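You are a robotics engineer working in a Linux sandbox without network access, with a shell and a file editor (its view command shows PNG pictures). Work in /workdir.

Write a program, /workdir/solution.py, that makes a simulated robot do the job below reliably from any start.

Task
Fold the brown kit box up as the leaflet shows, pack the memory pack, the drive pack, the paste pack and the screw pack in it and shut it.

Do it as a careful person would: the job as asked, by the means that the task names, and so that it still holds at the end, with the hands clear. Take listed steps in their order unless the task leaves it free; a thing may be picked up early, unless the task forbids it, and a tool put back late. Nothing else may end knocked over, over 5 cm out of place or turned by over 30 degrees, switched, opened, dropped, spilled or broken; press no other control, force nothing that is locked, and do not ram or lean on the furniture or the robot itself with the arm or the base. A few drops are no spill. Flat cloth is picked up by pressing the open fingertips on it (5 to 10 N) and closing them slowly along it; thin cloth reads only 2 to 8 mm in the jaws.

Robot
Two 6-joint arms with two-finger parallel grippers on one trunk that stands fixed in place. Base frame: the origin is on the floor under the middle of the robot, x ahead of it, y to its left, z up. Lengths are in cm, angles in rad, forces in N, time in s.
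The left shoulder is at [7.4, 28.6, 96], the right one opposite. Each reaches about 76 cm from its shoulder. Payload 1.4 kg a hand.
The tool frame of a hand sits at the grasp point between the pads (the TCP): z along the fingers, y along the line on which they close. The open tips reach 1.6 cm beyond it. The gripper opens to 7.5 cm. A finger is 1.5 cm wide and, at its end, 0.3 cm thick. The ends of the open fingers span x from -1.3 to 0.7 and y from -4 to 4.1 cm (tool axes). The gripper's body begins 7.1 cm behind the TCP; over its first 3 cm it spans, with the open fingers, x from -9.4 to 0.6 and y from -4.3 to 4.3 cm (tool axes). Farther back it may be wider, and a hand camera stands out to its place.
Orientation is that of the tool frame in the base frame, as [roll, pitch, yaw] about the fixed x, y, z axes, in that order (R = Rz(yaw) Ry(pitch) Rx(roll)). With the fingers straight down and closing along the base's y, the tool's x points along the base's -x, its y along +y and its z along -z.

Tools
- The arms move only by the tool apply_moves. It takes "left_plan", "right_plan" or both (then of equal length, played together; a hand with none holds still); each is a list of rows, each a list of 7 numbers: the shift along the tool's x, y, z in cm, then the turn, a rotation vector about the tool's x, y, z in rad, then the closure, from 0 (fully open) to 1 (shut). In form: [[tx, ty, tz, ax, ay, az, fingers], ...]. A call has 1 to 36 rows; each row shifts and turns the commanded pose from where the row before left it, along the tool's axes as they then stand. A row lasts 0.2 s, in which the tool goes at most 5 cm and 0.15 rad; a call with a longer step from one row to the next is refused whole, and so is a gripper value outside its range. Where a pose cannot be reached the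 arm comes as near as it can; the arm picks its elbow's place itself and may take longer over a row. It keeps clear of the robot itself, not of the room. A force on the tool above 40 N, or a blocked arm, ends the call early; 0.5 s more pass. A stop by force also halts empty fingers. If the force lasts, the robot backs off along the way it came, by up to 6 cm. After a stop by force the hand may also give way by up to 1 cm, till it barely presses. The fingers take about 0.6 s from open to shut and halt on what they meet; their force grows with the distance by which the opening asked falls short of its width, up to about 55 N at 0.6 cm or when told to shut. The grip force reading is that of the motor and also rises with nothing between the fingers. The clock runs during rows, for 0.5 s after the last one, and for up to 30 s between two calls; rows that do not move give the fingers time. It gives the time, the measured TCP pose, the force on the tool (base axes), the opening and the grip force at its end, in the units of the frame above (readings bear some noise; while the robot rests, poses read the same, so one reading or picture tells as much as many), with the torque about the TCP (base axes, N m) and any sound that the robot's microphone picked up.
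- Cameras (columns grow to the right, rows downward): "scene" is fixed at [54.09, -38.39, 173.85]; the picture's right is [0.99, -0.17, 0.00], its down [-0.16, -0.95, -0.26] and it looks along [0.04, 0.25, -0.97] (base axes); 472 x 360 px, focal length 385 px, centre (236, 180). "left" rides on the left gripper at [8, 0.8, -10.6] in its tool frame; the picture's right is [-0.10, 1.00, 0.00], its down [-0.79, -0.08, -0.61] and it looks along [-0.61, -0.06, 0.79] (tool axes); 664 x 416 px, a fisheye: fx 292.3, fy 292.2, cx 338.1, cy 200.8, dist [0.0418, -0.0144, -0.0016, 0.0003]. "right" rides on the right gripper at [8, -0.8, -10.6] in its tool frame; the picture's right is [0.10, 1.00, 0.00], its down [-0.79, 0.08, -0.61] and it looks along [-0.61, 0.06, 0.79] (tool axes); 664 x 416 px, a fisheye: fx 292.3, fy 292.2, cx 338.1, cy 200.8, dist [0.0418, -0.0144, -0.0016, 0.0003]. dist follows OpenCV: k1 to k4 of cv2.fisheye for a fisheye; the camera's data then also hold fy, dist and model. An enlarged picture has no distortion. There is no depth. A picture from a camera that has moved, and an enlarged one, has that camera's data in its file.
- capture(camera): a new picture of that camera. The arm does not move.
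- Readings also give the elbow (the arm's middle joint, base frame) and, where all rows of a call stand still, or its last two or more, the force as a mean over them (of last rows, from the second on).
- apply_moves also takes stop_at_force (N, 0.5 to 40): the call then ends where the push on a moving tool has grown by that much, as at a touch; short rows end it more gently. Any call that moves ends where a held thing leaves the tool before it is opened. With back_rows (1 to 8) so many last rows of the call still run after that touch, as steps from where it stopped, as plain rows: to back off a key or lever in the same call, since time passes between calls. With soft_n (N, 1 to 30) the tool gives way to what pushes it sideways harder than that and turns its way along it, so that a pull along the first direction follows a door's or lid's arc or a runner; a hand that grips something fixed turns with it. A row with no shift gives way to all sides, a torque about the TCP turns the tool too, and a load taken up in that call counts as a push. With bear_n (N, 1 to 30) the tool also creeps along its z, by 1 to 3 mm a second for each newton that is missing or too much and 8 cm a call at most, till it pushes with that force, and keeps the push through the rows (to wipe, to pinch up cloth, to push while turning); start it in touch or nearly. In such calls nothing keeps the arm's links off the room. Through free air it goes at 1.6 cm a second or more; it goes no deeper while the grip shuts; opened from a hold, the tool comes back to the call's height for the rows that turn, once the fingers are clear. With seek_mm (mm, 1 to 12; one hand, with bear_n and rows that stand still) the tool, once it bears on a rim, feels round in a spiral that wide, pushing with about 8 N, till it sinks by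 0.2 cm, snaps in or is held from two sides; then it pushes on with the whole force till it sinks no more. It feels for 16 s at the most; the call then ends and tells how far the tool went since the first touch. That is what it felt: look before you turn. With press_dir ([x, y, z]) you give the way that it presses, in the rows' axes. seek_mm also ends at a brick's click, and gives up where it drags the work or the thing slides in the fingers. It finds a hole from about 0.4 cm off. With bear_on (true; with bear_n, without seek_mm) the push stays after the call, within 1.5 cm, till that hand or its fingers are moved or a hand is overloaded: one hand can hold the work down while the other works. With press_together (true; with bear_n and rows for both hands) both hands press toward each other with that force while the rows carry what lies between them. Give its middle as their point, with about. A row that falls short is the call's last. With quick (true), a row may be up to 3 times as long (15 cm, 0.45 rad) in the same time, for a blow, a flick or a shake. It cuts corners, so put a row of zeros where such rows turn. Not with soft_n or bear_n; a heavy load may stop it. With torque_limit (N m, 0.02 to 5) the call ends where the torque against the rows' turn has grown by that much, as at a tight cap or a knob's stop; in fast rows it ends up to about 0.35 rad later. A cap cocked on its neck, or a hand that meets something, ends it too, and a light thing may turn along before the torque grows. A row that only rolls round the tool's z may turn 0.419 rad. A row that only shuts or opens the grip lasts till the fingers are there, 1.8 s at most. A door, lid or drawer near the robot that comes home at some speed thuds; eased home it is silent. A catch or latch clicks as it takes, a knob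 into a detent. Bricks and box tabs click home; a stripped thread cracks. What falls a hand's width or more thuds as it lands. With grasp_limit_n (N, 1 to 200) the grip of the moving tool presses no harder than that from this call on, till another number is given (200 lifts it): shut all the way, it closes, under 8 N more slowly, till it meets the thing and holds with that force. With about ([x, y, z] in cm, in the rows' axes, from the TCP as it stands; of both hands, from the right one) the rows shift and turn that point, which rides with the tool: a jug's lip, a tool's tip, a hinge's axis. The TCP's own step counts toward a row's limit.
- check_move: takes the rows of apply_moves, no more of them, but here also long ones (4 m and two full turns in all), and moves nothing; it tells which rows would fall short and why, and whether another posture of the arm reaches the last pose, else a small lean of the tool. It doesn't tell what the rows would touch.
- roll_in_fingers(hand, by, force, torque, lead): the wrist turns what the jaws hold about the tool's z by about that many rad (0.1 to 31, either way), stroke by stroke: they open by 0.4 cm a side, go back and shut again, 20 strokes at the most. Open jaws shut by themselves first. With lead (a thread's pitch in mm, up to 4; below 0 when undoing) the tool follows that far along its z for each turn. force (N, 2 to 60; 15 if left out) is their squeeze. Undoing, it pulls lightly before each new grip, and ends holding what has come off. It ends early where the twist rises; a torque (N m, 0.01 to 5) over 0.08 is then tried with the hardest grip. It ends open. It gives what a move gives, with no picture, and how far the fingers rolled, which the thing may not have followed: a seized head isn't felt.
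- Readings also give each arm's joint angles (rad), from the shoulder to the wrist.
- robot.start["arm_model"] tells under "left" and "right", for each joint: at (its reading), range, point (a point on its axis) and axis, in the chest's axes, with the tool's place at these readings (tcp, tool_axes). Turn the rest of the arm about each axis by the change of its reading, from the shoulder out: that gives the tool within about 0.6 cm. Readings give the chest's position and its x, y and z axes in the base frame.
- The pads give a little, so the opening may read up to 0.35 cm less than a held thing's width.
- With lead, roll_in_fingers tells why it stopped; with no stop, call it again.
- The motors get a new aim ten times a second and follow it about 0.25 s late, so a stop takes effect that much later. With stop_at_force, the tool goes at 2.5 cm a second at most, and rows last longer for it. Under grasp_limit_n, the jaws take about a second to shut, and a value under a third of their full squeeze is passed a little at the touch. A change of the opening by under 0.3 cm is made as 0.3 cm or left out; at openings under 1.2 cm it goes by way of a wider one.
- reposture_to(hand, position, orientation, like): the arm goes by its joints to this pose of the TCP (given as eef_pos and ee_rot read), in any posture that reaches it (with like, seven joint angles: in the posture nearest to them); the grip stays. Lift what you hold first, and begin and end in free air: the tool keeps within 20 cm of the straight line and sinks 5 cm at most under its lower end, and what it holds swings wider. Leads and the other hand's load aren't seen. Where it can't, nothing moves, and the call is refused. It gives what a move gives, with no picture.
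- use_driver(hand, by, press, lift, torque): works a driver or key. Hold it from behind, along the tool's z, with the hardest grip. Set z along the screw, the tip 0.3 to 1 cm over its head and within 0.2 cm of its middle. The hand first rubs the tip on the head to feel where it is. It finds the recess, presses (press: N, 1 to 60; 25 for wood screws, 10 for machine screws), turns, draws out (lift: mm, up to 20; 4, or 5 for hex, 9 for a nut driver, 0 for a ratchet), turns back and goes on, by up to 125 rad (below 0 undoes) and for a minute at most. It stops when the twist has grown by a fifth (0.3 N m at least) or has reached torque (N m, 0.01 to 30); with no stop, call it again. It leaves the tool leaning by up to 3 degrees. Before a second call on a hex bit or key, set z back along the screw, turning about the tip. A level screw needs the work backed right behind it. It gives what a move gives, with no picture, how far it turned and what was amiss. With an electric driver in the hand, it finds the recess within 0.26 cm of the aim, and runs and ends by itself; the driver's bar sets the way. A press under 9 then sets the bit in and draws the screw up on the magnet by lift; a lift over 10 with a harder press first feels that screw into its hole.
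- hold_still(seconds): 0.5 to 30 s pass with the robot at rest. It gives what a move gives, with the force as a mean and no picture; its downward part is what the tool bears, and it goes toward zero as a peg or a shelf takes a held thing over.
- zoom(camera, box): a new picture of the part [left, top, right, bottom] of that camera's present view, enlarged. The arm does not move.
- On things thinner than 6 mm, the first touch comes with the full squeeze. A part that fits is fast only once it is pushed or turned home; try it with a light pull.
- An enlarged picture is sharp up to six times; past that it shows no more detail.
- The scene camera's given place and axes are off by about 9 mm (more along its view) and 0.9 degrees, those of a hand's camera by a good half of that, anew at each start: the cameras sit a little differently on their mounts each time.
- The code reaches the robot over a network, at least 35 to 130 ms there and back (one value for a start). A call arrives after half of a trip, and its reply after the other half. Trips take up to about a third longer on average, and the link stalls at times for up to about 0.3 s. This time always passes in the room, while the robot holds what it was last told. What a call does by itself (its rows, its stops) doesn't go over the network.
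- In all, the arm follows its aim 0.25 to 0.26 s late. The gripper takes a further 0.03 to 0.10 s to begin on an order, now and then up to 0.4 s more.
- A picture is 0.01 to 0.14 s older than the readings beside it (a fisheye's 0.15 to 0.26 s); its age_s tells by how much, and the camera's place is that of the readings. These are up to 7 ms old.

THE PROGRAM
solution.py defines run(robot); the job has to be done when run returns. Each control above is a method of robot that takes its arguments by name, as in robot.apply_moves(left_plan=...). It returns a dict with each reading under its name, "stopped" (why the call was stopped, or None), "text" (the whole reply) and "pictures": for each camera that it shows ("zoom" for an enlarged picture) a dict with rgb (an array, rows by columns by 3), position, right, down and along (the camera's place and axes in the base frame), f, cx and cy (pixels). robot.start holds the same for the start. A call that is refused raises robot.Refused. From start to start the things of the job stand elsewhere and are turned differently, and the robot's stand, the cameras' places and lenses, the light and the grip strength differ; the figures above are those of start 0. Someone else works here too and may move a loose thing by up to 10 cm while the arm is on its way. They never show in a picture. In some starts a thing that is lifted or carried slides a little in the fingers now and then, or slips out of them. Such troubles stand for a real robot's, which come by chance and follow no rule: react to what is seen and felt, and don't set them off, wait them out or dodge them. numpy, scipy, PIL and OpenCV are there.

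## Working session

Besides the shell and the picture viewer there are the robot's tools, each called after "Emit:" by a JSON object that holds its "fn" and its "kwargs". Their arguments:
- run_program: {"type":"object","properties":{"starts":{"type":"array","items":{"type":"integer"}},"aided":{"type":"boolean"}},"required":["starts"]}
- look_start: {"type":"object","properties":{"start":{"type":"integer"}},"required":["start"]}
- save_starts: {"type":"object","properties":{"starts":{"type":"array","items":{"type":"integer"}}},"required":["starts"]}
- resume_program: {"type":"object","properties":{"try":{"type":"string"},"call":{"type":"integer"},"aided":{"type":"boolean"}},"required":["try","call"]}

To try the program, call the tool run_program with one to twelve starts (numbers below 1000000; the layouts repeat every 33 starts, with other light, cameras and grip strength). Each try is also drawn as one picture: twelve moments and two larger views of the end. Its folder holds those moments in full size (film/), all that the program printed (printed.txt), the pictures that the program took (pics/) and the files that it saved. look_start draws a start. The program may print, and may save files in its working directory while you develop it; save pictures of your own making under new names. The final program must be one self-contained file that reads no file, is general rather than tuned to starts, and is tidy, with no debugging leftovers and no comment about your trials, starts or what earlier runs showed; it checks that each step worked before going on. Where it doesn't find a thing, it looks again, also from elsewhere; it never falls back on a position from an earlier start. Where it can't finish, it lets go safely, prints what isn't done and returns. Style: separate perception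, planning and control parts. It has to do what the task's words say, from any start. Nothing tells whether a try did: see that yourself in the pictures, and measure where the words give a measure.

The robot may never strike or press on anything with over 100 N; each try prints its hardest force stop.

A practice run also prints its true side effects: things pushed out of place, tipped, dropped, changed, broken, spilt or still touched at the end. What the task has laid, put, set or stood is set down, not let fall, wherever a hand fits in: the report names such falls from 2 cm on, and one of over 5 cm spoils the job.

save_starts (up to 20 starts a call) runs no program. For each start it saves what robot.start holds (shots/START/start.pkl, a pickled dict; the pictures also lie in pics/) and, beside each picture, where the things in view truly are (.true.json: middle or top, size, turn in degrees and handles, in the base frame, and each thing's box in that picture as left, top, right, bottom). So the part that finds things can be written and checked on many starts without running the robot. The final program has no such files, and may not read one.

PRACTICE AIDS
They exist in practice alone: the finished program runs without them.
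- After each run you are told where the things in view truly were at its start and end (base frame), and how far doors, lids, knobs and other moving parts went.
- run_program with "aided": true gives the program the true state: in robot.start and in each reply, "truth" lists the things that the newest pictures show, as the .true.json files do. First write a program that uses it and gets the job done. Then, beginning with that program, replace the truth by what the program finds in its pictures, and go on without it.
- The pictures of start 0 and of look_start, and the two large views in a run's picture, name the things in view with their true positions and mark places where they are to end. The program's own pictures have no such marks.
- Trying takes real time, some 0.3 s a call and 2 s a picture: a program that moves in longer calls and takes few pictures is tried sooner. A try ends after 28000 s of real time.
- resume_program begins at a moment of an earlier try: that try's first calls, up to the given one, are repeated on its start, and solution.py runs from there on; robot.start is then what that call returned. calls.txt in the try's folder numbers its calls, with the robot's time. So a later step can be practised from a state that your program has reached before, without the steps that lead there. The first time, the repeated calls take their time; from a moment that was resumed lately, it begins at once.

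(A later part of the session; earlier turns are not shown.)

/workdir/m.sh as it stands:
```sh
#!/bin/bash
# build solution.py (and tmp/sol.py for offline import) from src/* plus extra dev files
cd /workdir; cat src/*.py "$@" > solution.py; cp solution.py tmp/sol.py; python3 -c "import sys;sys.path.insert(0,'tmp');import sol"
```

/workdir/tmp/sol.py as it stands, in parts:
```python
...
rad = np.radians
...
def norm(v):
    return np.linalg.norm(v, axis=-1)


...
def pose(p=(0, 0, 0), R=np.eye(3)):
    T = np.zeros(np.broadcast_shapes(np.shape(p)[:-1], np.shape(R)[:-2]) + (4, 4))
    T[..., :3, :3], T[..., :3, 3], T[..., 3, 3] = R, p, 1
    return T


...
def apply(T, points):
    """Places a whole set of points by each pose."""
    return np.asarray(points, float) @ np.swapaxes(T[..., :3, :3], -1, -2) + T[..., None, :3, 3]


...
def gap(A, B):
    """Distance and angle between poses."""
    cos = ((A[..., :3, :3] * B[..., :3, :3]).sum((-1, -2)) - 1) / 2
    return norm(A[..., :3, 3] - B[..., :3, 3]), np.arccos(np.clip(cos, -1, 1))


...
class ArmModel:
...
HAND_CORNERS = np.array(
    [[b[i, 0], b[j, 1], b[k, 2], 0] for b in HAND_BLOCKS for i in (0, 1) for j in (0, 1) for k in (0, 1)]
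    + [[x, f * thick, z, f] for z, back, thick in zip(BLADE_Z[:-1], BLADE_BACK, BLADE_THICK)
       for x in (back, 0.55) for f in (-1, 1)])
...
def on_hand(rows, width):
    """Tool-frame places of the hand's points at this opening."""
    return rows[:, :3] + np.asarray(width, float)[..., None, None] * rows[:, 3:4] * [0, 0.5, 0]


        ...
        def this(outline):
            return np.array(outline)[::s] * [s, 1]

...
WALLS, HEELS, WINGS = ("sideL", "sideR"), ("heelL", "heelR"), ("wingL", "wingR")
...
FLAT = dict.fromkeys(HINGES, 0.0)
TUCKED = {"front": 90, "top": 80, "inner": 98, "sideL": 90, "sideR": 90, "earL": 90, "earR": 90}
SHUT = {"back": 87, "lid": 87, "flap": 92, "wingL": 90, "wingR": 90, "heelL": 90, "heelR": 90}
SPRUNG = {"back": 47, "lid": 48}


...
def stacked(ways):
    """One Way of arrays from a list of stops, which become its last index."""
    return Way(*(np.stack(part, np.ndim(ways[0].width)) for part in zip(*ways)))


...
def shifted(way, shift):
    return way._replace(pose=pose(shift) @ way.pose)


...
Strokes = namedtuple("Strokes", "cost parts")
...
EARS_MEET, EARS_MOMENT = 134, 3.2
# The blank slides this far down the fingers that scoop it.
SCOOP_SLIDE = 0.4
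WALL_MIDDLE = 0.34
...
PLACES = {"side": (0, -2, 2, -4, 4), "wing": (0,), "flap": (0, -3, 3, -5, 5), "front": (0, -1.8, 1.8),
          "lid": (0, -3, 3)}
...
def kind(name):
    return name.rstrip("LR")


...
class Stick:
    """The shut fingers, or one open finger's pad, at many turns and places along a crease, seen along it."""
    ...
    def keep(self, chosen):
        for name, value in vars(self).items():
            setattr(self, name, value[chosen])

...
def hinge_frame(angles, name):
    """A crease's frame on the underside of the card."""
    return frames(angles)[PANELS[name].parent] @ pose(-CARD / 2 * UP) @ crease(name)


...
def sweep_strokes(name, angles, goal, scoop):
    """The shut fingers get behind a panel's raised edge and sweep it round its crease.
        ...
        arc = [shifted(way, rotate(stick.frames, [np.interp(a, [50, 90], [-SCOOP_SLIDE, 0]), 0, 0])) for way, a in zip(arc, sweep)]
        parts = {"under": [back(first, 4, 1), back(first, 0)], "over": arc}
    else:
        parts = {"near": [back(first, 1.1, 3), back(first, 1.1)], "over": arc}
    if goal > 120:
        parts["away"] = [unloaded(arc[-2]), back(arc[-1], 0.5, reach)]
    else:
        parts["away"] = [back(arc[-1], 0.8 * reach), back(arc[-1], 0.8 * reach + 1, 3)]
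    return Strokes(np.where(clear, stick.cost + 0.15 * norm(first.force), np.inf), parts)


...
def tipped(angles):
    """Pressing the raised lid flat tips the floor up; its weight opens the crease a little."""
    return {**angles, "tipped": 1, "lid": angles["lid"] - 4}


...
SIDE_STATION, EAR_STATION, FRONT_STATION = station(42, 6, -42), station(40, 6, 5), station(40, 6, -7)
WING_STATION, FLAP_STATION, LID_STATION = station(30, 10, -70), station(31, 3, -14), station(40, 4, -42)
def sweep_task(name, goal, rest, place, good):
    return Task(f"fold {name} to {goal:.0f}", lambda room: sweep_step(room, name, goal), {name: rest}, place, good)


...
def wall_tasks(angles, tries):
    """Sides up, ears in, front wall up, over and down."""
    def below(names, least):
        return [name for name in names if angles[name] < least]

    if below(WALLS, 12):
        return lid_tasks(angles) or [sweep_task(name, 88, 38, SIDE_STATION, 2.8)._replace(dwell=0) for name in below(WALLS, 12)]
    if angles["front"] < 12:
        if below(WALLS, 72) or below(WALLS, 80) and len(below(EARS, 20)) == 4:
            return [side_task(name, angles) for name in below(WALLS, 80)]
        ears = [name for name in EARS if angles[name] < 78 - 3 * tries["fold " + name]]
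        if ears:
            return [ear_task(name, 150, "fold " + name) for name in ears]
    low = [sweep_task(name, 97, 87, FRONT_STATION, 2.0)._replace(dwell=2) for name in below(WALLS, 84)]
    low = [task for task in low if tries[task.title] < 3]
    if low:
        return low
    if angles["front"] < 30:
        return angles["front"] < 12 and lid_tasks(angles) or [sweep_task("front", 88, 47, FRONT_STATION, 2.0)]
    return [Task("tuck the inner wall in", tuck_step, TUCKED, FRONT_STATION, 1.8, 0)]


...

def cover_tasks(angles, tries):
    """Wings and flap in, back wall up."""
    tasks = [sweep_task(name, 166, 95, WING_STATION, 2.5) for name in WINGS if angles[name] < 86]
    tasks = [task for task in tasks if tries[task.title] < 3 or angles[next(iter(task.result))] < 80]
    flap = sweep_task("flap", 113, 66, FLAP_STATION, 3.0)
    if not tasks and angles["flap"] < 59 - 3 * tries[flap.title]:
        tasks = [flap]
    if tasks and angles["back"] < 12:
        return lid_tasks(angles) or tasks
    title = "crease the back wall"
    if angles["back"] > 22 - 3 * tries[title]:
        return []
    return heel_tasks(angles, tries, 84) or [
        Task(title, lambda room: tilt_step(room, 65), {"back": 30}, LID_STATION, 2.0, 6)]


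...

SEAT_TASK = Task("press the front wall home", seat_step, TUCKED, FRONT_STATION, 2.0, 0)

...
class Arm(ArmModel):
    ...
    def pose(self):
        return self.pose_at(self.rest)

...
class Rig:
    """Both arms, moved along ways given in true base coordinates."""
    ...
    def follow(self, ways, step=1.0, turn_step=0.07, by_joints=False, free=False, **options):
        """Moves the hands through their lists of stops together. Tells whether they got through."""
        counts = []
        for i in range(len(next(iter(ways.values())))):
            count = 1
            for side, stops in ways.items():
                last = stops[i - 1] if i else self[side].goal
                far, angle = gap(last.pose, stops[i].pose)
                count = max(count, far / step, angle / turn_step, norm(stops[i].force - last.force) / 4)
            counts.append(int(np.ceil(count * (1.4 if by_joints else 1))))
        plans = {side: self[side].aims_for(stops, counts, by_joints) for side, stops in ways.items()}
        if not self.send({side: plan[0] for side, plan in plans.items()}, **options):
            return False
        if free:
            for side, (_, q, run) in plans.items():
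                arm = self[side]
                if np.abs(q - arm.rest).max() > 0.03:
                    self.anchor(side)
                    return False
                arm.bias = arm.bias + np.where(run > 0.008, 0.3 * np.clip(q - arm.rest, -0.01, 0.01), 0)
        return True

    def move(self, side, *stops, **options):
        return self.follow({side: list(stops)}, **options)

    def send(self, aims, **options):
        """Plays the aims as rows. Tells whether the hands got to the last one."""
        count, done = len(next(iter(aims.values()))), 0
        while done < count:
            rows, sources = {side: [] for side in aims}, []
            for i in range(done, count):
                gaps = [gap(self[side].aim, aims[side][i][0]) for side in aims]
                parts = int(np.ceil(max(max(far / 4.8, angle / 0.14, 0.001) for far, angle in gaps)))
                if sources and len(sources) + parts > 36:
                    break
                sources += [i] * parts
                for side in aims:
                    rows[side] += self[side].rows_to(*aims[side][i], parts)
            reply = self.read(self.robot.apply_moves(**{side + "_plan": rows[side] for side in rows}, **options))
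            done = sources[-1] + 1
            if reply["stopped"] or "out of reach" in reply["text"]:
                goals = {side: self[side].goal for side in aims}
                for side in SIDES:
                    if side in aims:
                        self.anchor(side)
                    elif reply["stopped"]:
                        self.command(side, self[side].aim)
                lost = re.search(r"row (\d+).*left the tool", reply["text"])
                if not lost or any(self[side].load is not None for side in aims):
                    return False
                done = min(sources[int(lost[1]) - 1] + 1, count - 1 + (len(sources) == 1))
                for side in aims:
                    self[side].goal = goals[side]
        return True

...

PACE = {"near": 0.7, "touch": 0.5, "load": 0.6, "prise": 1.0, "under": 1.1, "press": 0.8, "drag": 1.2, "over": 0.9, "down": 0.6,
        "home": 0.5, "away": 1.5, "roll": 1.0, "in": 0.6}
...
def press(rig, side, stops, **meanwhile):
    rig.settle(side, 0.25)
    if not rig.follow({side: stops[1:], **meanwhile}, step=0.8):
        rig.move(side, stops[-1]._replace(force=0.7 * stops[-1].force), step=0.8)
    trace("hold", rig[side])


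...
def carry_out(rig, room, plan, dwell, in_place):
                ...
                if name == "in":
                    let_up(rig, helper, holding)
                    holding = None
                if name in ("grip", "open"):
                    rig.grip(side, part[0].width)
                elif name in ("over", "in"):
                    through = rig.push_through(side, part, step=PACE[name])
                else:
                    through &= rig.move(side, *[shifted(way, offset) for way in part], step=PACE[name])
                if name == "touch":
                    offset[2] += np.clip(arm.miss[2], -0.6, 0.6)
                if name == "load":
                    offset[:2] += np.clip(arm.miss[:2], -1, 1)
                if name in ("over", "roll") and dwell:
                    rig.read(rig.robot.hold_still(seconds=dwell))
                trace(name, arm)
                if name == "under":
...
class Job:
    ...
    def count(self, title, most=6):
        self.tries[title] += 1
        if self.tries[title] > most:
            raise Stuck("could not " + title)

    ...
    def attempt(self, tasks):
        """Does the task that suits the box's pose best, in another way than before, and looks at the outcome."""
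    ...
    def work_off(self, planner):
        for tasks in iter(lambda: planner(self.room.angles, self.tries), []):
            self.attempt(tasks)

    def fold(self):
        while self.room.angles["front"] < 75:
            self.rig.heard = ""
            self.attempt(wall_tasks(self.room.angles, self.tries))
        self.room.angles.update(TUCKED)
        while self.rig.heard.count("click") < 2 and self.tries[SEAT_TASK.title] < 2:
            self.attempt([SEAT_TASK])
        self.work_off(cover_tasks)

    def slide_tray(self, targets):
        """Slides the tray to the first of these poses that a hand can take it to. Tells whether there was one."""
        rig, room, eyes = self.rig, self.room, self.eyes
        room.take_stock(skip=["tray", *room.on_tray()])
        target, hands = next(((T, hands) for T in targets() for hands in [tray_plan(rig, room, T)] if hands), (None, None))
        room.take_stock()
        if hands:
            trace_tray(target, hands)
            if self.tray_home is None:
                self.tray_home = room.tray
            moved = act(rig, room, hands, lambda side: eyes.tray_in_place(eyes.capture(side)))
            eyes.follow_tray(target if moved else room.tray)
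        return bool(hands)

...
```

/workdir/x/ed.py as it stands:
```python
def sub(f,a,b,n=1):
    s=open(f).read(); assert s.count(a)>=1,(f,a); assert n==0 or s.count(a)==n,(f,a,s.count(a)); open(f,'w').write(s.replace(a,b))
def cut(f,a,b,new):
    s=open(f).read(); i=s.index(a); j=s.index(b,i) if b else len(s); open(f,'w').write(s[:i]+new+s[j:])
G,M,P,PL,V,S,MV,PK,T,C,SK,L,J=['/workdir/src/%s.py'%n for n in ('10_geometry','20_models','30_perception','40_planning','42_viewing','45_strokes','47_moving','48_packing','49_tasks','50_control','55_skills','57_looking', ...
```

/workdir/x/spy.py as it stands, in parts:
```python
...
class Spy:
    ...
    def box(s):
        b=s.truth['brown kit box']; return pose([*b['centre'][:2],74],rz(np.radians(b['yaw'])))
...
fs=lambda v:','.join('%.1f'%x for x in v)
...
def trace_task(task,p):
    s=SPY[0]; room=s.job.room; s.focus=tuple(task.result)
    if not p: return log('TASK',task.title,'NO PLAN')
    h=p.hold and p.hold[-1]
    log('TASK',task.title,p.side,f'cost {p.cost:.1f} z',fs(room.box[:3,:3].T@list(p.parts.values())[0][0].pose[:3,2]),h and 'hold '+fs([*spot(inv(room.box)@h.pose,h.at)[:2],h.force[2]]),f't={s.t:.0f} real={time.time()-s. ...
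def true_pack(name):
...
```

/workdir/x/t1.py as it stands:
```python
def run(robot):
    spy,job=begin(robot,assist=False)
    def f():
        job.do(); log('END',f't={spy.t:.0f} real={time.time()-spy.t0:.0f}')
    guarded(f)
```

```bash
cd /workdir; for d in runs/070_* runs/067_*; do awk -v d=$d '/^TASK/{t=$0;u="";r="";h=""} /\. under/{u=$0} /\. rests/{r=$0} /\. hold/{h=$0} /\. over/&&u!=""&&t!~/wing/{split(t,a," "); n=split($0,b," "); m=split(h,c," "); sub(/.*\[/,"[",u); sub(/.*\[/,"[",r); sub(/.*\[/,"[",h); print substr(d,6,3) substr(d,15), a[3], a[6], a[8], a[10], a[12], u, r, h, b[n]}' $d/log.txt; done | sed 's/side/s/g; s/front/F/g' | sort -k2,2 -k5,5 | cut -c1-150
```

```text
0700 F right 1.3 -0.0,0.6,-0.8 -6.0,-0.0,-8.0 [38.8,6.0,14 TILT16]  [38.9,5.9,14 TILT12]  [38.9,6.0,15] F=23 F=83
06730 F right 1.4 -0.0,0.7,-0.7 -6.0,-0.0,-8.0 [37.6,16.8,9 TILT15]  [37.7,16.7,9 TILT11]  [37.7,16.5,9] F=18 F=84
0670 F right 1.3 0.0,0.6,-0.8 -6.0,-0.0,-8.0 [40.8,8.0,13 TILT11]  [40.6,8.5,13 TILT11]  [40.6,8.6,13] F=17 F=78
06720 F right 1.4 0.0,0.6,-0.8 -3.0,-0.0,-8.0 [37.3,13.9,6 TILT12]  [37.3,13.9,6 TILT11]  [37.3,13.9,7] F=18 F=83
06725 F right 1.4 0.0,0.6,-0.8 -3.0,0.0,-8.0 [34.9,15.6,6 TILT11]  [34.9,15.6,6 TILT11]  [35.0,15.5,7 TILT1] F=16 F=83
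0677 F right 1.3 0.0,0.6,-0.8 3.0,0.0,-8.0 [38.6,6.0,14 TILT12]  [38.6,6.0,14 TILT12]  [38.6,5.9,14 TILT1] F=19 F=84
07040 F right 1.4 0.0,0.6,-0.8 -6.0,0.0,-8.0 [41.1,5.4,-22 TILT12]  [41.1,5.5,-22 TILT10]  [41.3,5.6,-21] F=20 F=82
07049 F right 1.4 0.0,0.6,-0.8 -6.0,-0.0,-8.0 [42.0,8.7,-7 TILT15]  [41.9,8.6,-7 TILT10]  [42.3,8.7,-5] F=19 F=80
07058 F right 1.4 0.0,0.6,-0.8 -3.0,0.0,-8.0 [38.7,6.1,-8 TILT15]  [38.6,5.9,-8 TILT11]  [38.9,6.1,-7] F=20 F=80
07062 F right 1.4 0.0,0.6,-0.8 -3.0,0.0,-8.0 [38.7,7.3,-13 TILT15]  [38.6,7.1,-13 TILT11]  [39.1,7.4,-12] F=20 F=80
07065 F right 1.4 0.0,0.6,-0.8 -3.0,-0.0,-8.0 [36.1,13.0,4 TILT15]  [36.2,12.9,4 TILT11]  [36.3,12.7,5] F=23 F=85
06713 F right 1.4 0.0,0.7,-0.7 -6.0,-0.0,-8.0 [37.8,19.9,14 TILT14]  [37.8,19.9,14 TILT12]  [37.9,19.8,14] F=18 F=84
07035 F right 1.4 0.0,0.7,-0.7 -6.0,-0.0,-8.0 [38.8,20.6,6 TILT12]  [38.7,20.7,6 TILT12]  [38.8,20.7,7] F=23 F=82
07043 F right 1.4 0.0,0.7,-0.7 -6.0,0.0,-8.0 [41.4,20.2,8 TILT12]  [41.3,20.2,8 TILT12]  [41.5,20.3,10] F=21 F=81
07056 F right 1.4 0.0,0.7,-0.7 -6.0,-0.0,-8.0 [38.7,22.2,11 TILT15]  [38.8,22.1,12 TILT11]  [38.9,22.3,12] F=22 F=81
0671 F right 1.4 0.4,0.6,-0.7 -6.0,-0.0,-8.0 [43.1,22.6,12 TILT16]  [43.1,22.5,12 TILT11]  [43.2,22.6,12] F=17 F=82
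0676 F right 1.5 0.4,0.6,-0.7 -3.0,0.0,-8.0 [38.4,26.4,12 TILT12]  [38.5,26.4,12 TILT10]  [38.3,26.4,12] F=16 F=81
07036 F right 1.4 0.4,0.6,-0.7 3.0,-0.0,-8.0 [33.2,16.7,21 TILT15]  [33.3,16.7,21 TILT11]  [33.4,16.6,21] F=20 F=83
0671 flap left 3.5 -0.0,-0.6,-0.8 0.0,16.0,-14.0 [34.1,7.7,7]   [34.0,8.2,7 TILT15] flap=18 flap=116
06713 flap left 2.6 -0.0,-0.6,-0.8 -3.5,16.0,-14.7 [31.6,4.0,-15]   [31.6,4.5,-16 TILT14] flap=27 flap=116
06720 flap left 2.6 -0.0,-0.6,-0.8 -3.5,16.0,-14.7 [31.5,3.6,-14]   [31.5,3.9,-14 TILT13] flap=27 flap=108
06725 flap left 2.5 -0.0,-0.6,-0.8 -0.0,16.0,-14.0 [31.1,5.5,-14]   [31.1,5.7,-15 TILT13] flap=20 flap=101
06730 flap left 2.8 -0.0,-0.6,-0.8 0.0,16.0,-14.0 [29.9,6.2,7]   [29.8,6.6,7 TILT14] flap=20 flap=118
0676 flap left 2.9 -0.0,-0.6,-0.8 -7.0,16.0,-14.9 [35.0,4.0,-14]   [34.9,4.3,-15 TILT11] flap=24 flap=114
0677 flap left 2.8 -0.0,-0.6,-0.8 -7.0,16.0,-14.9 [33.1,3.6,-15]   [33.0,4.0,-16 TILT13] flap=29 flap=115
0700 flap left 2.8 -0.0,-0.6,-0.8 -3.5,16.0,-15.1 [33.0,1.6,-21]   [33.1,2.0,-22 TILT13] flap=50 flap=112
07035 flap left 3.0 -0.0,-0.6,-0.8 -0.0,16.0,-15.1 [26.3,6.2,-14]   [26.3,6.2,-15 TILT2] flap=34 flap=114
07036 flap left 3.7 -0.0,-0.6,-0.8 -3.5,16.0,-15.8 [35.2,8.4,14]   [34.9,8.8,14 TILT15] flap=45 flap=119
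07040 flap left 3.2 -0.0,-0.6,-0.8 -0.0,16.0,-15.1 [33.3,3.2,-15]   [33.4,3.4,-15 TILT12] flap=49 flap=111
07043 flap left 3.8 -0.0,-0.6,-0.8 -7.0,16.0,-16.0 [42.9,8.1,21]   [42.7,8.0,20 TILT9] flap=40 flap=114
07049 flap left 3.8 -0.0,-0.6,-0.8 -7.0,16.0,-16.0 [42.4,8.4,21]   [42.3,8.5,21 TILT10] flap=36 flap=114
07056 flap left 3.2 -0.0,-0.6,-0.8 -0.0,16.0,-15.6 [26.7,4.2,-36]   [26.7,4.1,-35 TILT1] flap=51 flap=107
07058 flap left 2.8 -0.0,-0.6,-0.8 -3.5,16.0,-15.1 [31.2,4.1,-22]   [31.4,4.5,-22 TILT14] flap=50 flap=109
07062 flap left 2.9 -0.0,-0.6,-0.8 -3.5,16.0,-15.8 [31.2,4.4,-14]   [31.2,4.8,-14 TILT15] flap=52 flap=108
07065 flap left 2.9 -0.0,-0.6,-0.8 -3.5,16.0,-15.1 [34.6,2.1,-14]   [34.7,2.4,-15 TILT13] flap=42 flap=115
0670 sL left 2.0 0.6,-0.0,-0.8 0.0,-3.5,-9.3 [39.8,7.8,-45 TILT11]  [40.0,7.4,-45 TILT3]  [40.1,7.1,-46] sL=6 sL=55
0671 sL left 1.6 0.6,-0.0,-0.8 0.0,-3.5,-8.1 [36.6,16.3,-53 TILT16]  [36.3,16.1,-54 TILT6]  [36.4,16.1,-54 TILT1] sL=18 sL=74
0676 sL left 1.5 0.6,-0.0,-0.8 3.0,-0.0,-8.0 [35.2,20.5,-52 TILT12]  [35.7,19.7,-52]  [35.6,19.7,-52]  [35.6,19.7,-52]
07043 sL left 1.7 0.6,-0.0,-0.8 0.0,-0.0,-8.2 [36.9,15.0,-45 TILT12]  [37.5,14.3,-45]  [37.5,14.3,-45]  [37.5,14.3,-45]
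07056 sL left 2.1 0.6,-0.0,-0.8 -0.0,0.0,-8.2 [32.5,15.9,-55 TILT11]  [32.6,15.5,-55 TILT4]  [33.4,14.8,-57] sL=18 sL=66
07062 sL left 1.7 0.6,-0.0,-0.8 0.0,-0.0,-8.2 [38.3,10.4,-45 TILT15]  [38.8,9.6,-46 TILT2]  [39.7,9.1,-47]  [39.7,9.1,-47]
07065 sL left 1.7 0.6,-0.0,-0.8 0.0,0.0,-8.2 [38.8,12.5,-43 TILT15]  [39.1,11.9,-44 TILT4]  [39.5,11.7,-45 TILT1] sL=19 sL=59
0670 sL left 1.8 0.6,-0.4,-0.7 0.0,0.0,-8.2 [38.9,8.7,-42 TILT11]  [39.2,8.4,-43 TILT3]  [39.3,8.1,-44] sL=8 [39.7,7.8,-45]
06725 sL left 1.7 0.6,-0.4,-0.7 0.0,-3.5,-8.1 [42.0,6.0,-38 TILT12]  [42.1,5.7,-38 TILT5]  [42.5,5.8,-37] sL=11 sL=62
0676 sL left 1.8 0.6,-0.4,-0.7 3.0,-0.0,-8.0 [35.9,20.2,-50 TILT12]  [35.9,20.0,-50 TILT4]  [36.1,19.9,-51 TILT1] sL=11 sL=62
0677 sL left 1.6 0.6,-0.4,-0.7 -0.0,-3.5,-8.1 [43.2,9.9,-37 TILT12]  [43.3,9.7,-37 TILT5]  [43.4,9.8,-37 TILT1] sL=15 sL=75
0700 sL left 1.8 0.6,-0.4,-0.7 -0.0,-0.0,-8.2 [39.5,8.0,-40 TILT14]  [40.4,7.2,-40]  [40.4,7.2,-40]  [40.4,7.2,-40]
07040 sL left 1.6 0.6,-0.4,-0.7 -0.0,-3.5,-8.1 [43.3,9.6,-37 TILT12]  [43.3,9.4,-37 TILT5]  [43.7,9.4,-38 TILT1] sL=19 sL=67
07043 sL left 1.9 0.6,-0.4,-0.7 -0.0,0.0,-8.2 [37.8,14.6,-43 TILT12]  [38.2,14.4,-44 TILT4]  [38.5,14.0,-44] sL=16 sL=65
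07049 sL left 1.6 0.6,-0.4,-0.7 -0.0,-3.5,-8.1 [41.8,11.8,-37 TILT15]  [41.8,11.5,-38 TILT5]  [42.4,11.4,-38 TILT3] sL=17 sL=66
07058 sL left 1.8 0.6,-0.4,-0.7 0.0,-3.5,-8.6 [39.9,6.1,-36 TILT16]  [39.9,5.7,-36 TILT5]  [40.2,5.6,-37] sL=24 sL=72
07062 sL left 1.7 0.6,-0.4,-0.7 0.0,-3.5,-8.1 [40.0,9.4,-47 TILT15]  [39.9,9.1,-47 TILT5]  [40.2,9.0,-48 TILT1] sL=21 sL=73
06713 sL left 2.2 0.6,0.0,-0.8 0.0,-0.0,-8.2 [32.9,14.6,-49 TILT11]  [33.0,14.4,-49 TILT3]  [33.2,14.1,-50] sL=8 sL=62
06720 sL left 1.5 0.6,0.0,-0.8 0.0,-3.5,-8.1 [39.4,14.5,-49 TILT12]  [39.4,14.3,-50 TILT5]  [39.6,14.1,-50] sL=17 sL=72
06730 sL left 1.6 0.6,0.0,-0.8 -0.0,-3.5,-8.6 [36.7,16.9,-52 TILT14]  [36.7,16.6,-52 TILT5]  [36.9,16.4,-53] sL=16 sL=73
0700 sL left 1.9 0.6,0.0,-0.8 3.0,-3.5,-8.1 [41.5,7.3,-44 TILT15] sL=5 [41.5,7.0,-44 TILT4] sL=5 [42.3,6.5,-45 TILT1] sL=18 sL=53
0700 sL left 2.4 0.6,0.0,-0.8 0.0,0.0,-8.2 [40.0,8.1,-42 TILT15]  [40.4,7.6,-42 TILT3]  [41.4,7.0,-44] sL=19 sL=5
07035 sL left 1.6 0.6,0.0,-0.8 0.0,-3.5,-8.1 [37.8,18.6,-49 TILT11]  [37.9,18.5,-49 TILT5]  [38.7,18.2,-50 TILT3] sL=15 sL=60
07036 sL left 2.3 0.6,0.0,-0.8 -0.0,-0.0,-8.2 [36.4,15.0,-37 TILT17]  [36.5,14.7,-38 TILT4]  [36.8,14.5,-38 TILT1] sL=20 sL=64
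0670 sR right 1.8 -0.4,0.7,-0.6 -0.0,3.5,-8.1 [39.7,8.1,-41 TILT12]  [39.5,8.2,-41 TILT6]  [39.2,8.3,-42] sR=14 sR=66
0671 sR right 1.7 -0.4,0.7,-0.6 -0.0,3.5,-8.1 [39.0,20.2,-44 TILT16]  [38.7,20.0,-43 TILT6]  [38.8,19.9,-43 TILT1] sR=22 sR=41
06713 sR right 2.0 -0.4,0.7,-0.6 -3.0,3.5,-10.1 [33.4,13.9,-20 TILT14]  [33.3,13.7,-20 TILT7]  [33.3,13.6,-20 TILT3] sR=16 sR=84
06725 sR right 2.1 -0.4,0.7,-0.6 -0.0,3.5,-9.3 [43.0,5.8,-37 TILT12]  [42.8,5.8,-37 TILT8]  [42.7,5.8,-37 TILT6] sR=10 sR=68
06730 sR right 1.9 -0.4,0.7,-0.6 -3.0,3.5,-10.1 [38.5,20.3,-43 TILT15]  [38.2,20.2,-42 TILT6]  [38.1,20.2,-43 TILT1] sR=15 sR=81
0677 sR right 2.1 -0.4,0.7,-0.6 -3.0,3.5,-10.1 [44.0,9.9,-38 TILT12]  [43.8,9.8,-38 TILT8]  [43.8,9.8,-38 TILT2] sR=13 sR=62
0700 sR right 1.9 -0.4,0.7,-0.6 -3.0,3.5,-10.1 [40.7,7.6,-40 TILT16]  [40.4,7.5,-39 TILT7]  [40.4,7.5,-40 TILT5] sR=16 sR=36
07035 sR right 1.9 -0.4,0.7,-0.6 -3.0,3.5,-10.1 [37.6,20.1,-48 TILT12]  [37.4,20.1,-48 TILT6]  [37.3,20.3,-48 TILT2] sR=26 sR=79
07036 sR right 1.9 -0.4,0.7,-0.6 -3.0,3.5,-10.1 [37.4,14.7,-39 TILT17]  [37.1,14.4,-39 TILT6]  [37.0,14.6,-38 TILT2] sR=24 sR=80
07040 sR right 2.0 -0.4,0.7,-0.6 -0.0,3.5,-8.6 [44.1,9.5,-38 TILT12]  [43.9,9.4,-37 TILT6]  [43.8,9.5,-38 TILT6] sR=16 sR=60
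07043 sR right 1.8 -0.4,0.7,-0.6 0.0,3.5,-8.1 [37.7,14.5,-45 TILT13]  [37.5,14.5,-44 TILT6]  [37.5,14.5,-44 TILT5] sR=22 sR=40
07049 sR right 1.9 -0.4,0.7,-0.6 0.0,0.0,-8.0 [42.6,11.7,-38 TILT16]  [42.3,11.4,-37 TILT8]  [42.4,11.3,-37 TILT1] sR=31 sR=95
07058 sR right 2.0 -0.4,0.7,-0.6 -0.0,3.5,-8.1 [40.6,6.0,-37 TILT16]  [40.3,5.7,-37 TILT7]  [40.2,5.7,-37 TILT4] sR=18 sR=68
07062 sR right 1.7 -0.4,0.7,-0.6 0.0,-3.5,-8.1 [40.6,9.3,-48 TILT16]  [40.3,9.1,-47 TILT7]  [40.3,9.0,-48] sR=32 sR=43
07056 sR right 1.8 -0.6,0.4,-0.7 -3.0,-3.5,-10.1 [32.0,17.8,-49 TILT11]  [31.8,17.8,-49 TILT5]  [31.8,17.9,-49] sR=30 sR=84
07065 sR right 2.0 -0.6,0.4,-0.7 -3.0,3.5,-10.2 [39.8,11.8,-45 TILT15]  [39.6,11.7,-44 TILT7]  [39.6,11.6,-45 TILT2] sR=23 sR=77
06720 sR right 1.8 -0.7,0.4,-0.6 0.0,0.0,-8.0 [40.0,14.0,-51 TILT13]  [39.8,14.0,-50 TILT6]  [39.8,14.0,-50 TILT1] sR=15 sR=68
0676 sR right 1.7 -0.7,0.4,-0.6 0.0,-3.5,-8.1 [35.9,19.9,-52 TILT13]  [35.7,19.9,-52 TILT4]  [35.7,20.0,-51] sR=14 sR=71
```

```bash
cd /workdir; cat x/st.py x/mock.py | head -90; cat > x/rp.py <<'E'
import sys; sys.path.insert(0,'/workdir/tmp'); sys.path.insert(0,'/workdir/x')
from sol import *
angles={**FLAT,'lid':17}
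for name in ('sideL','wingL'):
    a=tipped(angles) if name=='wingL' else angles
    st=Stick(hinge_frame(a,name),(0,)); st.keep(st.ramp>0.5)
    s=sweep_strokes(name,a,88,True)
    st2=Stick(hinge_frame(a,name),PLACES[kind(name)]); st2.keep(st2.ramp>0.5)
    ways=stacked([w for p in s.parts.values() for w in p])
    clear=(apply(ways.pose,on_hand(HAND_CORNERS,ways.width))[...,2].min((1,2))>0.3)&np.isfinite(s.cost)&(np.abs(ways.pose[:,1,1,3]-(0 if name=='sideL' else 17.9))<1.5)
    print(name)
    for i in np.flatnonzero(clear)[np.argsort(-st2.ramp[clear])][:60:2]:
        print('  ramp %.0f w %.1f z'%(np.degrees(st2.ramp[i]),st2.width[i]),ways.pose[i,1,:3,2].round(1),'x',ways.pose[i,1,:3,0].round(1),'cost %.2f'%s.cost[i])
    break
E
timeout 100 python3 x/rp.py
```

```text
from draw import *
import sol
def load_state(f):
    n,A,truth,gauge,room,scene,tries,h=pickle.load(open(f,'rb'))
    class R(dict): pass
    rig=R()
    for k,d in A.items(): rig[k]=Arm(k); rig[k].__dict__.update(d,goal=Way(*d['goal']))
    r=Room(); r.__dict__.update(room)
    return rig,r,truth
from f1 import *
import sol,os,traceback
class Mock:
    class Refused(Exception): pass
    def __init__(s,n):
        st=pickle.load(open(f'/workdir/shots/{n}/start.pkl','rb'))
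        s.q={k:np.array(st[k+'_joint angles'])[[0,1,3,4,5,6]] for k in SIDES}; s.T={k:forward(k,s.q[k]) for k in SIDES}; s.w={k:7.5 for k in SIDES}; s.t=0; s.hold=0; s.start=s.reply(); s.calls=0
    def reply(s,text=''):
        r={'t':s.t,'text':text,'stopped':None}
        for k in SIDES: r.update({k+'_joint angles':np.insert(s.q[k],2,0),k+'_grip_width':max(s.w[k],s.hold if s.w[k]<1 else 0),k+'_finger_force':0})
        return r
    def apply_moves(s,**kw):
        s.calls+=1
        for k in SIDES:
            for row in kw.get(k+'_plan',[]):
                s.T[k]=s.T[k]@pose(row[:3],turn(row[3:6])); s.w[k]=OPEN*(1-row[6]); s.t+=.2
                assert norm(np.array(row[:3]))<=5 and norm(np.array(row[3:6]))<=.15
            s.q[k]=inverse(k,s.T[k])[0]
        return s.reply()
    def reposture_to(s,hand,position,orientation,like):
        s.T[hand]=pose(position,Rotation.from_euler('xyz',orientation).as_matrix()); s.q[hand]=inverse(hand,s.T[hand])[0]; return s.reply()
    def hold_still(s,seconds): s.t+=seconds; return s.reply()
def make(n):
    os.makedirs(f'/workdir/tmp/mock/{n}',exist_ok=True); os.chdir(f'/workdir/tmp/mock/{n}'); open('log.txt','w')
    m=Mock(n); spy=Spy(m); SPY[0]=spy; spy.t0=time.time(); job=spy.job=Job(spy); job.room.__dict__.update(get_room(n).__dict__); e=job.eyes
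    e.capture=lambda *c:[]; rng=np.random.default_rng(n)
    def track(views,guesses):
        g=guesses[0]; moved=len(guesses)>1 and remoteness(g.box,guesses[1].box)>.1
        return .4,g._replace(box=g.box@pose([*rng.normal(0,.4,2),0],rz(rng.normal(0,.02))) if moved else g.box)
    sol.track=track; sol.trace_look=lambda *a:None; e.box_in_place=lambda side:True; e.close_up=lambda *a:None; sol.find_tray=lambda v,g:g; sol.find_pack=lambda v,n,g,w:g.copy(); sol.holds=lambda a,n:True; sol.trace_packs=lambda v:None
    return m,job
def one(n):
    m,job=make(n); t=time.time(); out=''
    try:
        for k in SIDES: job.rig.park(job.room,k)
        if os.environ.get('PACK'):
            r=job.room; r.angles=dict(WALLED,wingL=94,wingR=94,flap=64,back=30); r.box=find_station(r,partial(shut_step(r,115).cost_at,job.rig),LID_STATION,2.6)[1]
        else: job.fold()
        job.pack(); job.return_tray()
        if not os.environ.get('PACK'): job.shut()
    except Exception as e: out=traceback.format_exc()[-500:] if not isinstance(e,Stuck) else 'STUCK '+str(e)+' after '+[l for l in open('log.txt') if l[:4] in('TASK','move','CARR','TRAY')][-1]
    L=open('log.txt').read()
    return f"{n:2} t {m.t:.0f} T{L.count('TASK')} M{L.count('move ')} NP{L.count('NO PLAN')} NT{L.count('NOT THROUGH')} cpu {time.time()-t:.0f} {out}"+' '.join(' '.join(l.split()[:4])[5:] for l in L.split('\n') if l[:4] in('CARR','TRAY'))*bool(os.environ.get('PACK'))
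if __name__=='__main__':
    with Pool(2) as pool:
        for o in pool.imap(one,[int(a) for a in sys.argv[1:]] or range(33)): print(o,flush=True)
sideL
  ramp 55 w 7.5 z [ 0.8  0.  -0.6] x [ 0. -1.  0.] cost 0.86
  ramp 51 w 7.5 z [ 0.7  0.4 -0.6] x [ 0.5 -0.9  0. ] cost 0.96
  ramp 51 w 7.5 z [ 0.7 -0.4 -0.6] x [ 0.5  0.9 -0. ] cost 0.86
  ramp 45 w 7.5 z [ 0.7  0.  -0.7] x [0.4 0.9 0.4] cost 0.83
  ramp 45 w 7.5 z [ 0.7  0.  -0.7] x [ 0.4 -0.9  0.4] cost 0.83
  ramp 41 w 7.5 z [ 0.6  0.4 -0.7] x [ 0.5 -0.9  0. ] cost 0.73
  ramp 41 w 7.5 z [ 0.6 -0.4 -0.7] x [ 0.5  0.9 -0. ] cost 0.83
  ramp 40 w 0.0 z [ 0.8  0.  -0.6] x [ 0. -1.  0.] cost 0.86
  ramp 39 w 7.5 z [ 0.7 -0.4 -0.6] x [ 0.2  0.9 -0.4] cost 0.86
  ramp 39 w 7.5 z [ 0.7  0.4 -0.6] x [ 0.2 -0.9 -0.4] cost 0.86
  ramp 37 w 7.5 z [ 0.6  0.4 -0.7] x [-0.1  0.9  0.4] cost 0.83
  ramp 37 w 7.5 z [ 0.6 -0.4 -0.7] x [-0.1 -0.9  0.4] cost 0.73
  ramp 36 w 0.0 z [ 0.7  0.4 -0.6] x [ 0.5 -0.9  0. ] cost 0.86
  ramp 36 w 7.5 z [ 0.4 -0.7 -0.6] x [ 0.6  0.7 -0.4] cost 0.86
  ramp 36 w 7.5 z [ 0.4 -0.7 -0.6] x [ 0.9  0.5 -0. ] cost 0.86
  ramp 36 w 7.5 z [ 0.4  0.7 -0.6] x [ 0.9 -0.5  0. ] cost 0.96
  ramp 34 w 0.0 z [ 0.6  0.  -0.8] x [0.8 0.  0.6] cost 0.61
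  ramp 34 w 7.5 z [ 0.6  0.  -0.8] x [0.4 0.9 0.3] cost 0.71
  ramp 34 w 7.5 z [ 0.6  0.  -0.8] x [-0.  1. -0.] cost 0.61
  ramp 33 w 7.5 z [ 0.6 -0.4 -0.7] x [ 0.1  0.9 -0.4] cost 0.83
  ramp 33 w 7.5 z [ 0.6  0.4 -0.7] x [ 0.1 -0.9 -0.4] cost 0.73
  ramp 30 w 7.5 z [ 0.5  0.3 -0.8] x [ 0.5 -0.9  0. ] cost 0.71
  ramp 30 w 7.5 z [ 0.5 -0.3 -0.8] x [ 0.5  0.9 -0. ] cost 0.61
  ramp 30 w 0.0 z [ 0.7  0.4 -0.6] x [ 0.2 -0.9 -0.4] cost 0.87
  ramp 30 w 0.0 z [ 0.7  0.  -0.7] x [-0.  1. -0.] cost 0.74
  ramp 30 w 7.5 z [ 0.8  0.  -0.6] x [-0.3  0.9 -0.4] cost 0.96
```

```bash
cd /workdir/x; cat > e1.py <<'E'
from ed import *
sub(C,"norm(stops[i].force - last.force) / 4)","norm(stops[i].force - last.force) / step / 5)")
sub(C,'''    def send(self, aims, **options):''','''    def bear(self, side, *stops, **options):
        """Moves through stops that end in touch, and goes on gently if the jolt of the touch stops the hand."""
        last = stops[-1]
        return self.move(side, *stops, **options) or gap(self[side].pose, last.pose)[0] < 1.5 and self.move(side, last, step=0.3)

    def send(self, aims, **options):''')
sub(SK,'''    if not rig.follow({side: stops[1:], **meanwhile}, step=0.8):
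        rig.move(side, stops[-1]._replace(force=0.7 * stops[-1].force), step=0.8)''','''    if not rig.follow({side: stops[1:], **meanwhile}, step=PACE["press"]):
        rig.move(side, stops[-1]._replace(force=0.85 * stops[-1].force), step=PACE["press"])''')
sub(SK,'"press": 0.8','"press": 0.5')
sub(SK,'"down": 0.6','"down": 0.45')
sub(SK,'through &= rig.move(side, *[shifted(way, offset)','through &= rig.bear(side, *[shifted(way, offset)')
sub(M,'SPRUNG = {"back": 47, "lid": 48}','SPRUNG = {"back": 47, "lid": 48}\nUNTUCKED = {"front": 48, "top": 50, "inner": 26}')
sub(T,'tuck_step, TUCKED, FRONT_STATION, 1.8, 0)','tuck_step, TUCKED, FRONT_STATION, 1.8, 0, [UNTUCKED])')
sub(T,'seat_step, TUCKED, FRONT_STATION, 2.0, 0)','seat_step, TUCKED, FRONT_STATION, 2.0, 0, [UNTUCKED])')
cut(J,'    def fold(self):','    def slide_tray','''    def fold(self):
        rig, room = self.rig, self.room
        while room.angles["front"] < 75:
            rig.heard = ""
            self.attempt(wall_tasks(room.angles, self.tries))
            for _ in range(2):
                if room.angles["front"] >= 75:
                    room.angles.update(TUCKED)
                    if rig.heard.count("click") < 2:
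                        self.attempt([SEAT_TASK])
        self.work_off(cover_tasks)

''')
sub(J,'most=6','most=8')
sub(S,'''    return Strokes(np.where(clear, stick.cost + 0.15 * norm(first.force), np.inf), parts)''','''    steep = scoop * (kind(name) in ("side", "wing")) * 3 * np.maximum(0, SCOOP_RAMP - stick.ramp)
    return Strokes(np.where(clear, stick.cost + steep + 0.15 * norm(first.force), np.inf), parts)''')
sub(S,'''# The blank slides this far down the fingers that scoop it.
SCOOP_SLIDE = 0.4''','''# The blank slides this far down the fingers that scoop it, and may slide off a ramp that leans less than this.
SCOOP_SLIDE, SCOOP_RAMP = 0.4, rad(45)''')
cut(T,'def cover_tasks','    flap = sweep_task','''def wing_tasks(angles, tries):
    """A wing that leans out would land on the side wall, so it is folded twice, the second time nearly flat."""
    tasks = {name: sweep_task(name, 166 if angles[name] < 60 else 176, 95, WING_STATION, 2.7) for name in WINGS}
    return [task for name, task in tasks.items() if angles[name] < max(76, 99 - 5 * tries[task.title])]


def cover_tasks(angles, tries):
    """Wings and flap in, back wall up."""
    tasks = wing_tasks(angles, tries)
''')
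sub(T,'SIDE_STATION, 2.8)._replace','SIDE_STATION, 2.9)._replace')
sub('spy.py',"fs(room.box[:3,:3].T@list(p.parts.values())[0][0].pose[:3,2]),","fs(room.box[:3,:3].T@list(p.parts.values())[0][0].pose[:3,2])+('o' if list(p.parts.values())[0][0].width>1 else 's'),")
E
python3 e1.py; cd ..; ./m.sh x/spy.py x/t1.py; cd x; OPENBLAS_NUM_THREADS=1 timeout 560 python3 mock.py 0 2 3 10 25 29; grep -h -E "TASK fold (side. to 88|wing)" ../tmp/mock/{0,2,3,10,25,29}/log.txt | cut -c1-70
```

```text
 0 t 861 T22 M7 NP0 NT1 cpu 86 
 2 t 944 T22 M10 NP0 NT1 cpu 88 
 3 t 1002 T22 M11 NP0 NT1 cpu 110 
10 t 977 T22 M12 NP0 NT0 cpu 120 
25 t 914 T22 M7 NP0 NT1 cpu 97 
29 t 892 T22 M6 NP0 NT0 cpu 84 
TASK fold sideL to 88 left cost 2.0 z 0.6,-0.4,-0.7o hold 0.0,-3.5,-8.
TASK fold sideR to 88 right cost 2.4 z -0.4,0.7,-0.6o hold -0.0,3.5,-8
TASK fold wingR to 166 right cost 2.1 z -0.7,0.4,-0.6o hold -0.0,16.0,
TASK fold wingR to 176 right cost 1.3 z 0.0,0.6,-0.8s hold -7.0,19.0,-
TASK fold wingL to 166 left cost 2.0 z 0.7,-0.0,-0.7o hold -3.5,13.5,-
TASK fold wingL to 176 left cost 1.4 z 0.5,-0.3,-0.8s hold 3.5,13.5,-8
TASK fold sideR to 88 right cost 2.3 z -0.4,0.7,-0.6o hold 0.0,0.0,-8.
TASK fold sideL to 88 left cost 1.9 z 0.7,-0.0,-0.7o hold 0.0,-0.0,-9.
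TASK fold wingL to 166 left cost 2.0 z 0.7,-0.0,-0.7o hold 0.0,16.0,-1
TASK fold wingL to 176 left cost 1.2 z 0.0,0.0,-1.0s hold 7.0,13.5,-8.
TASK fold wingR to 166 right cost 2.7 z -0.4,0.7,-0.6o hold -3.5,13.5,
TASK fold wingR to 176 right cost 1.6 z -0.6,0.4,-0.7s hold -3.5,19.0,
TASK fold sideL to 88 left cost 2.9 z 0.6,0.0,-0.8o hold 0.0,-0.0,-8.2
TASK fold sideR to 88 right cost 2.4 z -0.7,0.4,-0.6o hold -3.0,3.5,-1
TASK fold wingL to 166 left cost 2.0 z 0.7,0.0,-0.7o hold -3.5,13.5,-1
TASK fold wingL to 176 left cost 1.3 z 0.2,-0.1,-1.0s hold 7.0,16.0,-8
TASK fold wingR to 166 right cost 2.6 z -0.7,0.4,-0.6o hold -3.5,19.0,
TASK fold wingR to 176 right cost 1.5 z 0.0,0.6,-0.8s hold -3.5,19.0,-
TASK fold sideL to 88 left cost 2.0 z 0.7,-0.0,-0.7o hold 0.0,-0.0,-9.
TASK fold sideR to 88 right cost 2.4 z -0.7,0.4,-0.6o hold -3.0,3.5,-1
TASK fold wingL to 166 left cost 2.5 z 0.7,0.0,-0.7o hold -3.5,16.0,-1
TASK fold wingL to 176 left cost 1.9 z 0.1,-0.2,-1.0s hold 3.5,16.0,-8
TASK fold wingR to 166 right cost 2.4 z -0.7,0.4,-0.6s hold 0.0,19.0,-
TASK fold wingR to 176 right cost 1.6 z -0.6,0.4,-0.7s hold -3.5,16.0,
TASK fold sideR to 88 right cost 2.2 z -0.4,0.7,-0.6o hold 0.0,3.5,-8.
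TASK fold sideL to 88 left cost 2.1 z 0.6,-0.4,-0.7o hold -0.0,-3.5,-8
TASK fold wingL to 166 left cost 2.0 z 0.7,0.0,-0.7o hold -0.0,16.0,-1
TASK fold wingL to 176 left cost 1.2 z 0.0,0.0,-1.0s hold 7.0,13.5,-8.
TASK fold wingR to 166 right cost 2.3 z -0.7,0.4,-0.6o hold -3.5,16.0,
TASK fold wingR to 176 right cost 1.4 z -0.5,0.3,-0.8s hold -3.5,19.0,
TASK fold sideR to 88 right cost 2.3 z -0.4,0.7,-0.6o hold -0.0,3.5,-8
TASK fold sideL to 88 left cost 2.5 z 0.6,-0.4,-0.7o hold -0.0,-3.5,-8
TASK fold wingL to 166 left cost 2.0 z 0.7,0.0,-0.7o hold 0.0,16.0,-10
TASK fold wingL to 176 left cost 1.2 z 0.0,0.0,-1.0s hold 7.0,13.5,-8.
TASK fold wingR to 166 right cost 2.3 z -0.7,0.4,-0.6o hold -3.5,16.0,
TASK fold wingR to 176 right cost 1.6 z -0.5,0.3,-0.8s hold -3.5,19.0,
```

```bash
cd /workdir; grep -B3 "NOT THROUGH" tmp/mock/{0,2}/log.txt | cut -c1-140; grep -B30 "NOT THROUGH" tmp/mock/0/log.txt | grep -E "TASK|move" | tail -1
```

```text
tmp/mock/0/log.txt-  . ~ m 0.2,1.4,1.0 f -0.4,-0.5,1.3 
tmp/mock/0/log.txt-  . over m 0.2,1.4,1.0 f -0.4,-0.5,1.3 
tmp/mock/0/log.txt-  . away m 0.3,0.2,0.3 f 0.1,-0.0,-0.1 
tmp/mock/0/log.txt:  NOT THROUGH m 0.3,0.2,0.3 f 0.1,-0.0,-0.1 
--
tmp/mock/2/log.txt-  . ~ m -0.1,1.3,0.9 f 0.1,-0.2,0.5 
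tmp/mock/2/log.txt-  . over m -0.1,1.3,0.9 f 0.1,-0.2,0.5 
tmp/mock/2/log.txt-  . away m 0.4,0.1,0.5 f 0.5,0.6,-1.3 
tmp/mock/2/log.txt:  NOT THROUGH m 0.4,0.1,0.5 f 0.5,0.6,-1.3 
TASK shut the lid left cost 2.4 z 0.2,0.0,-1.0o hold 8.3,-5.8,-12.0 t=814 real=85
```

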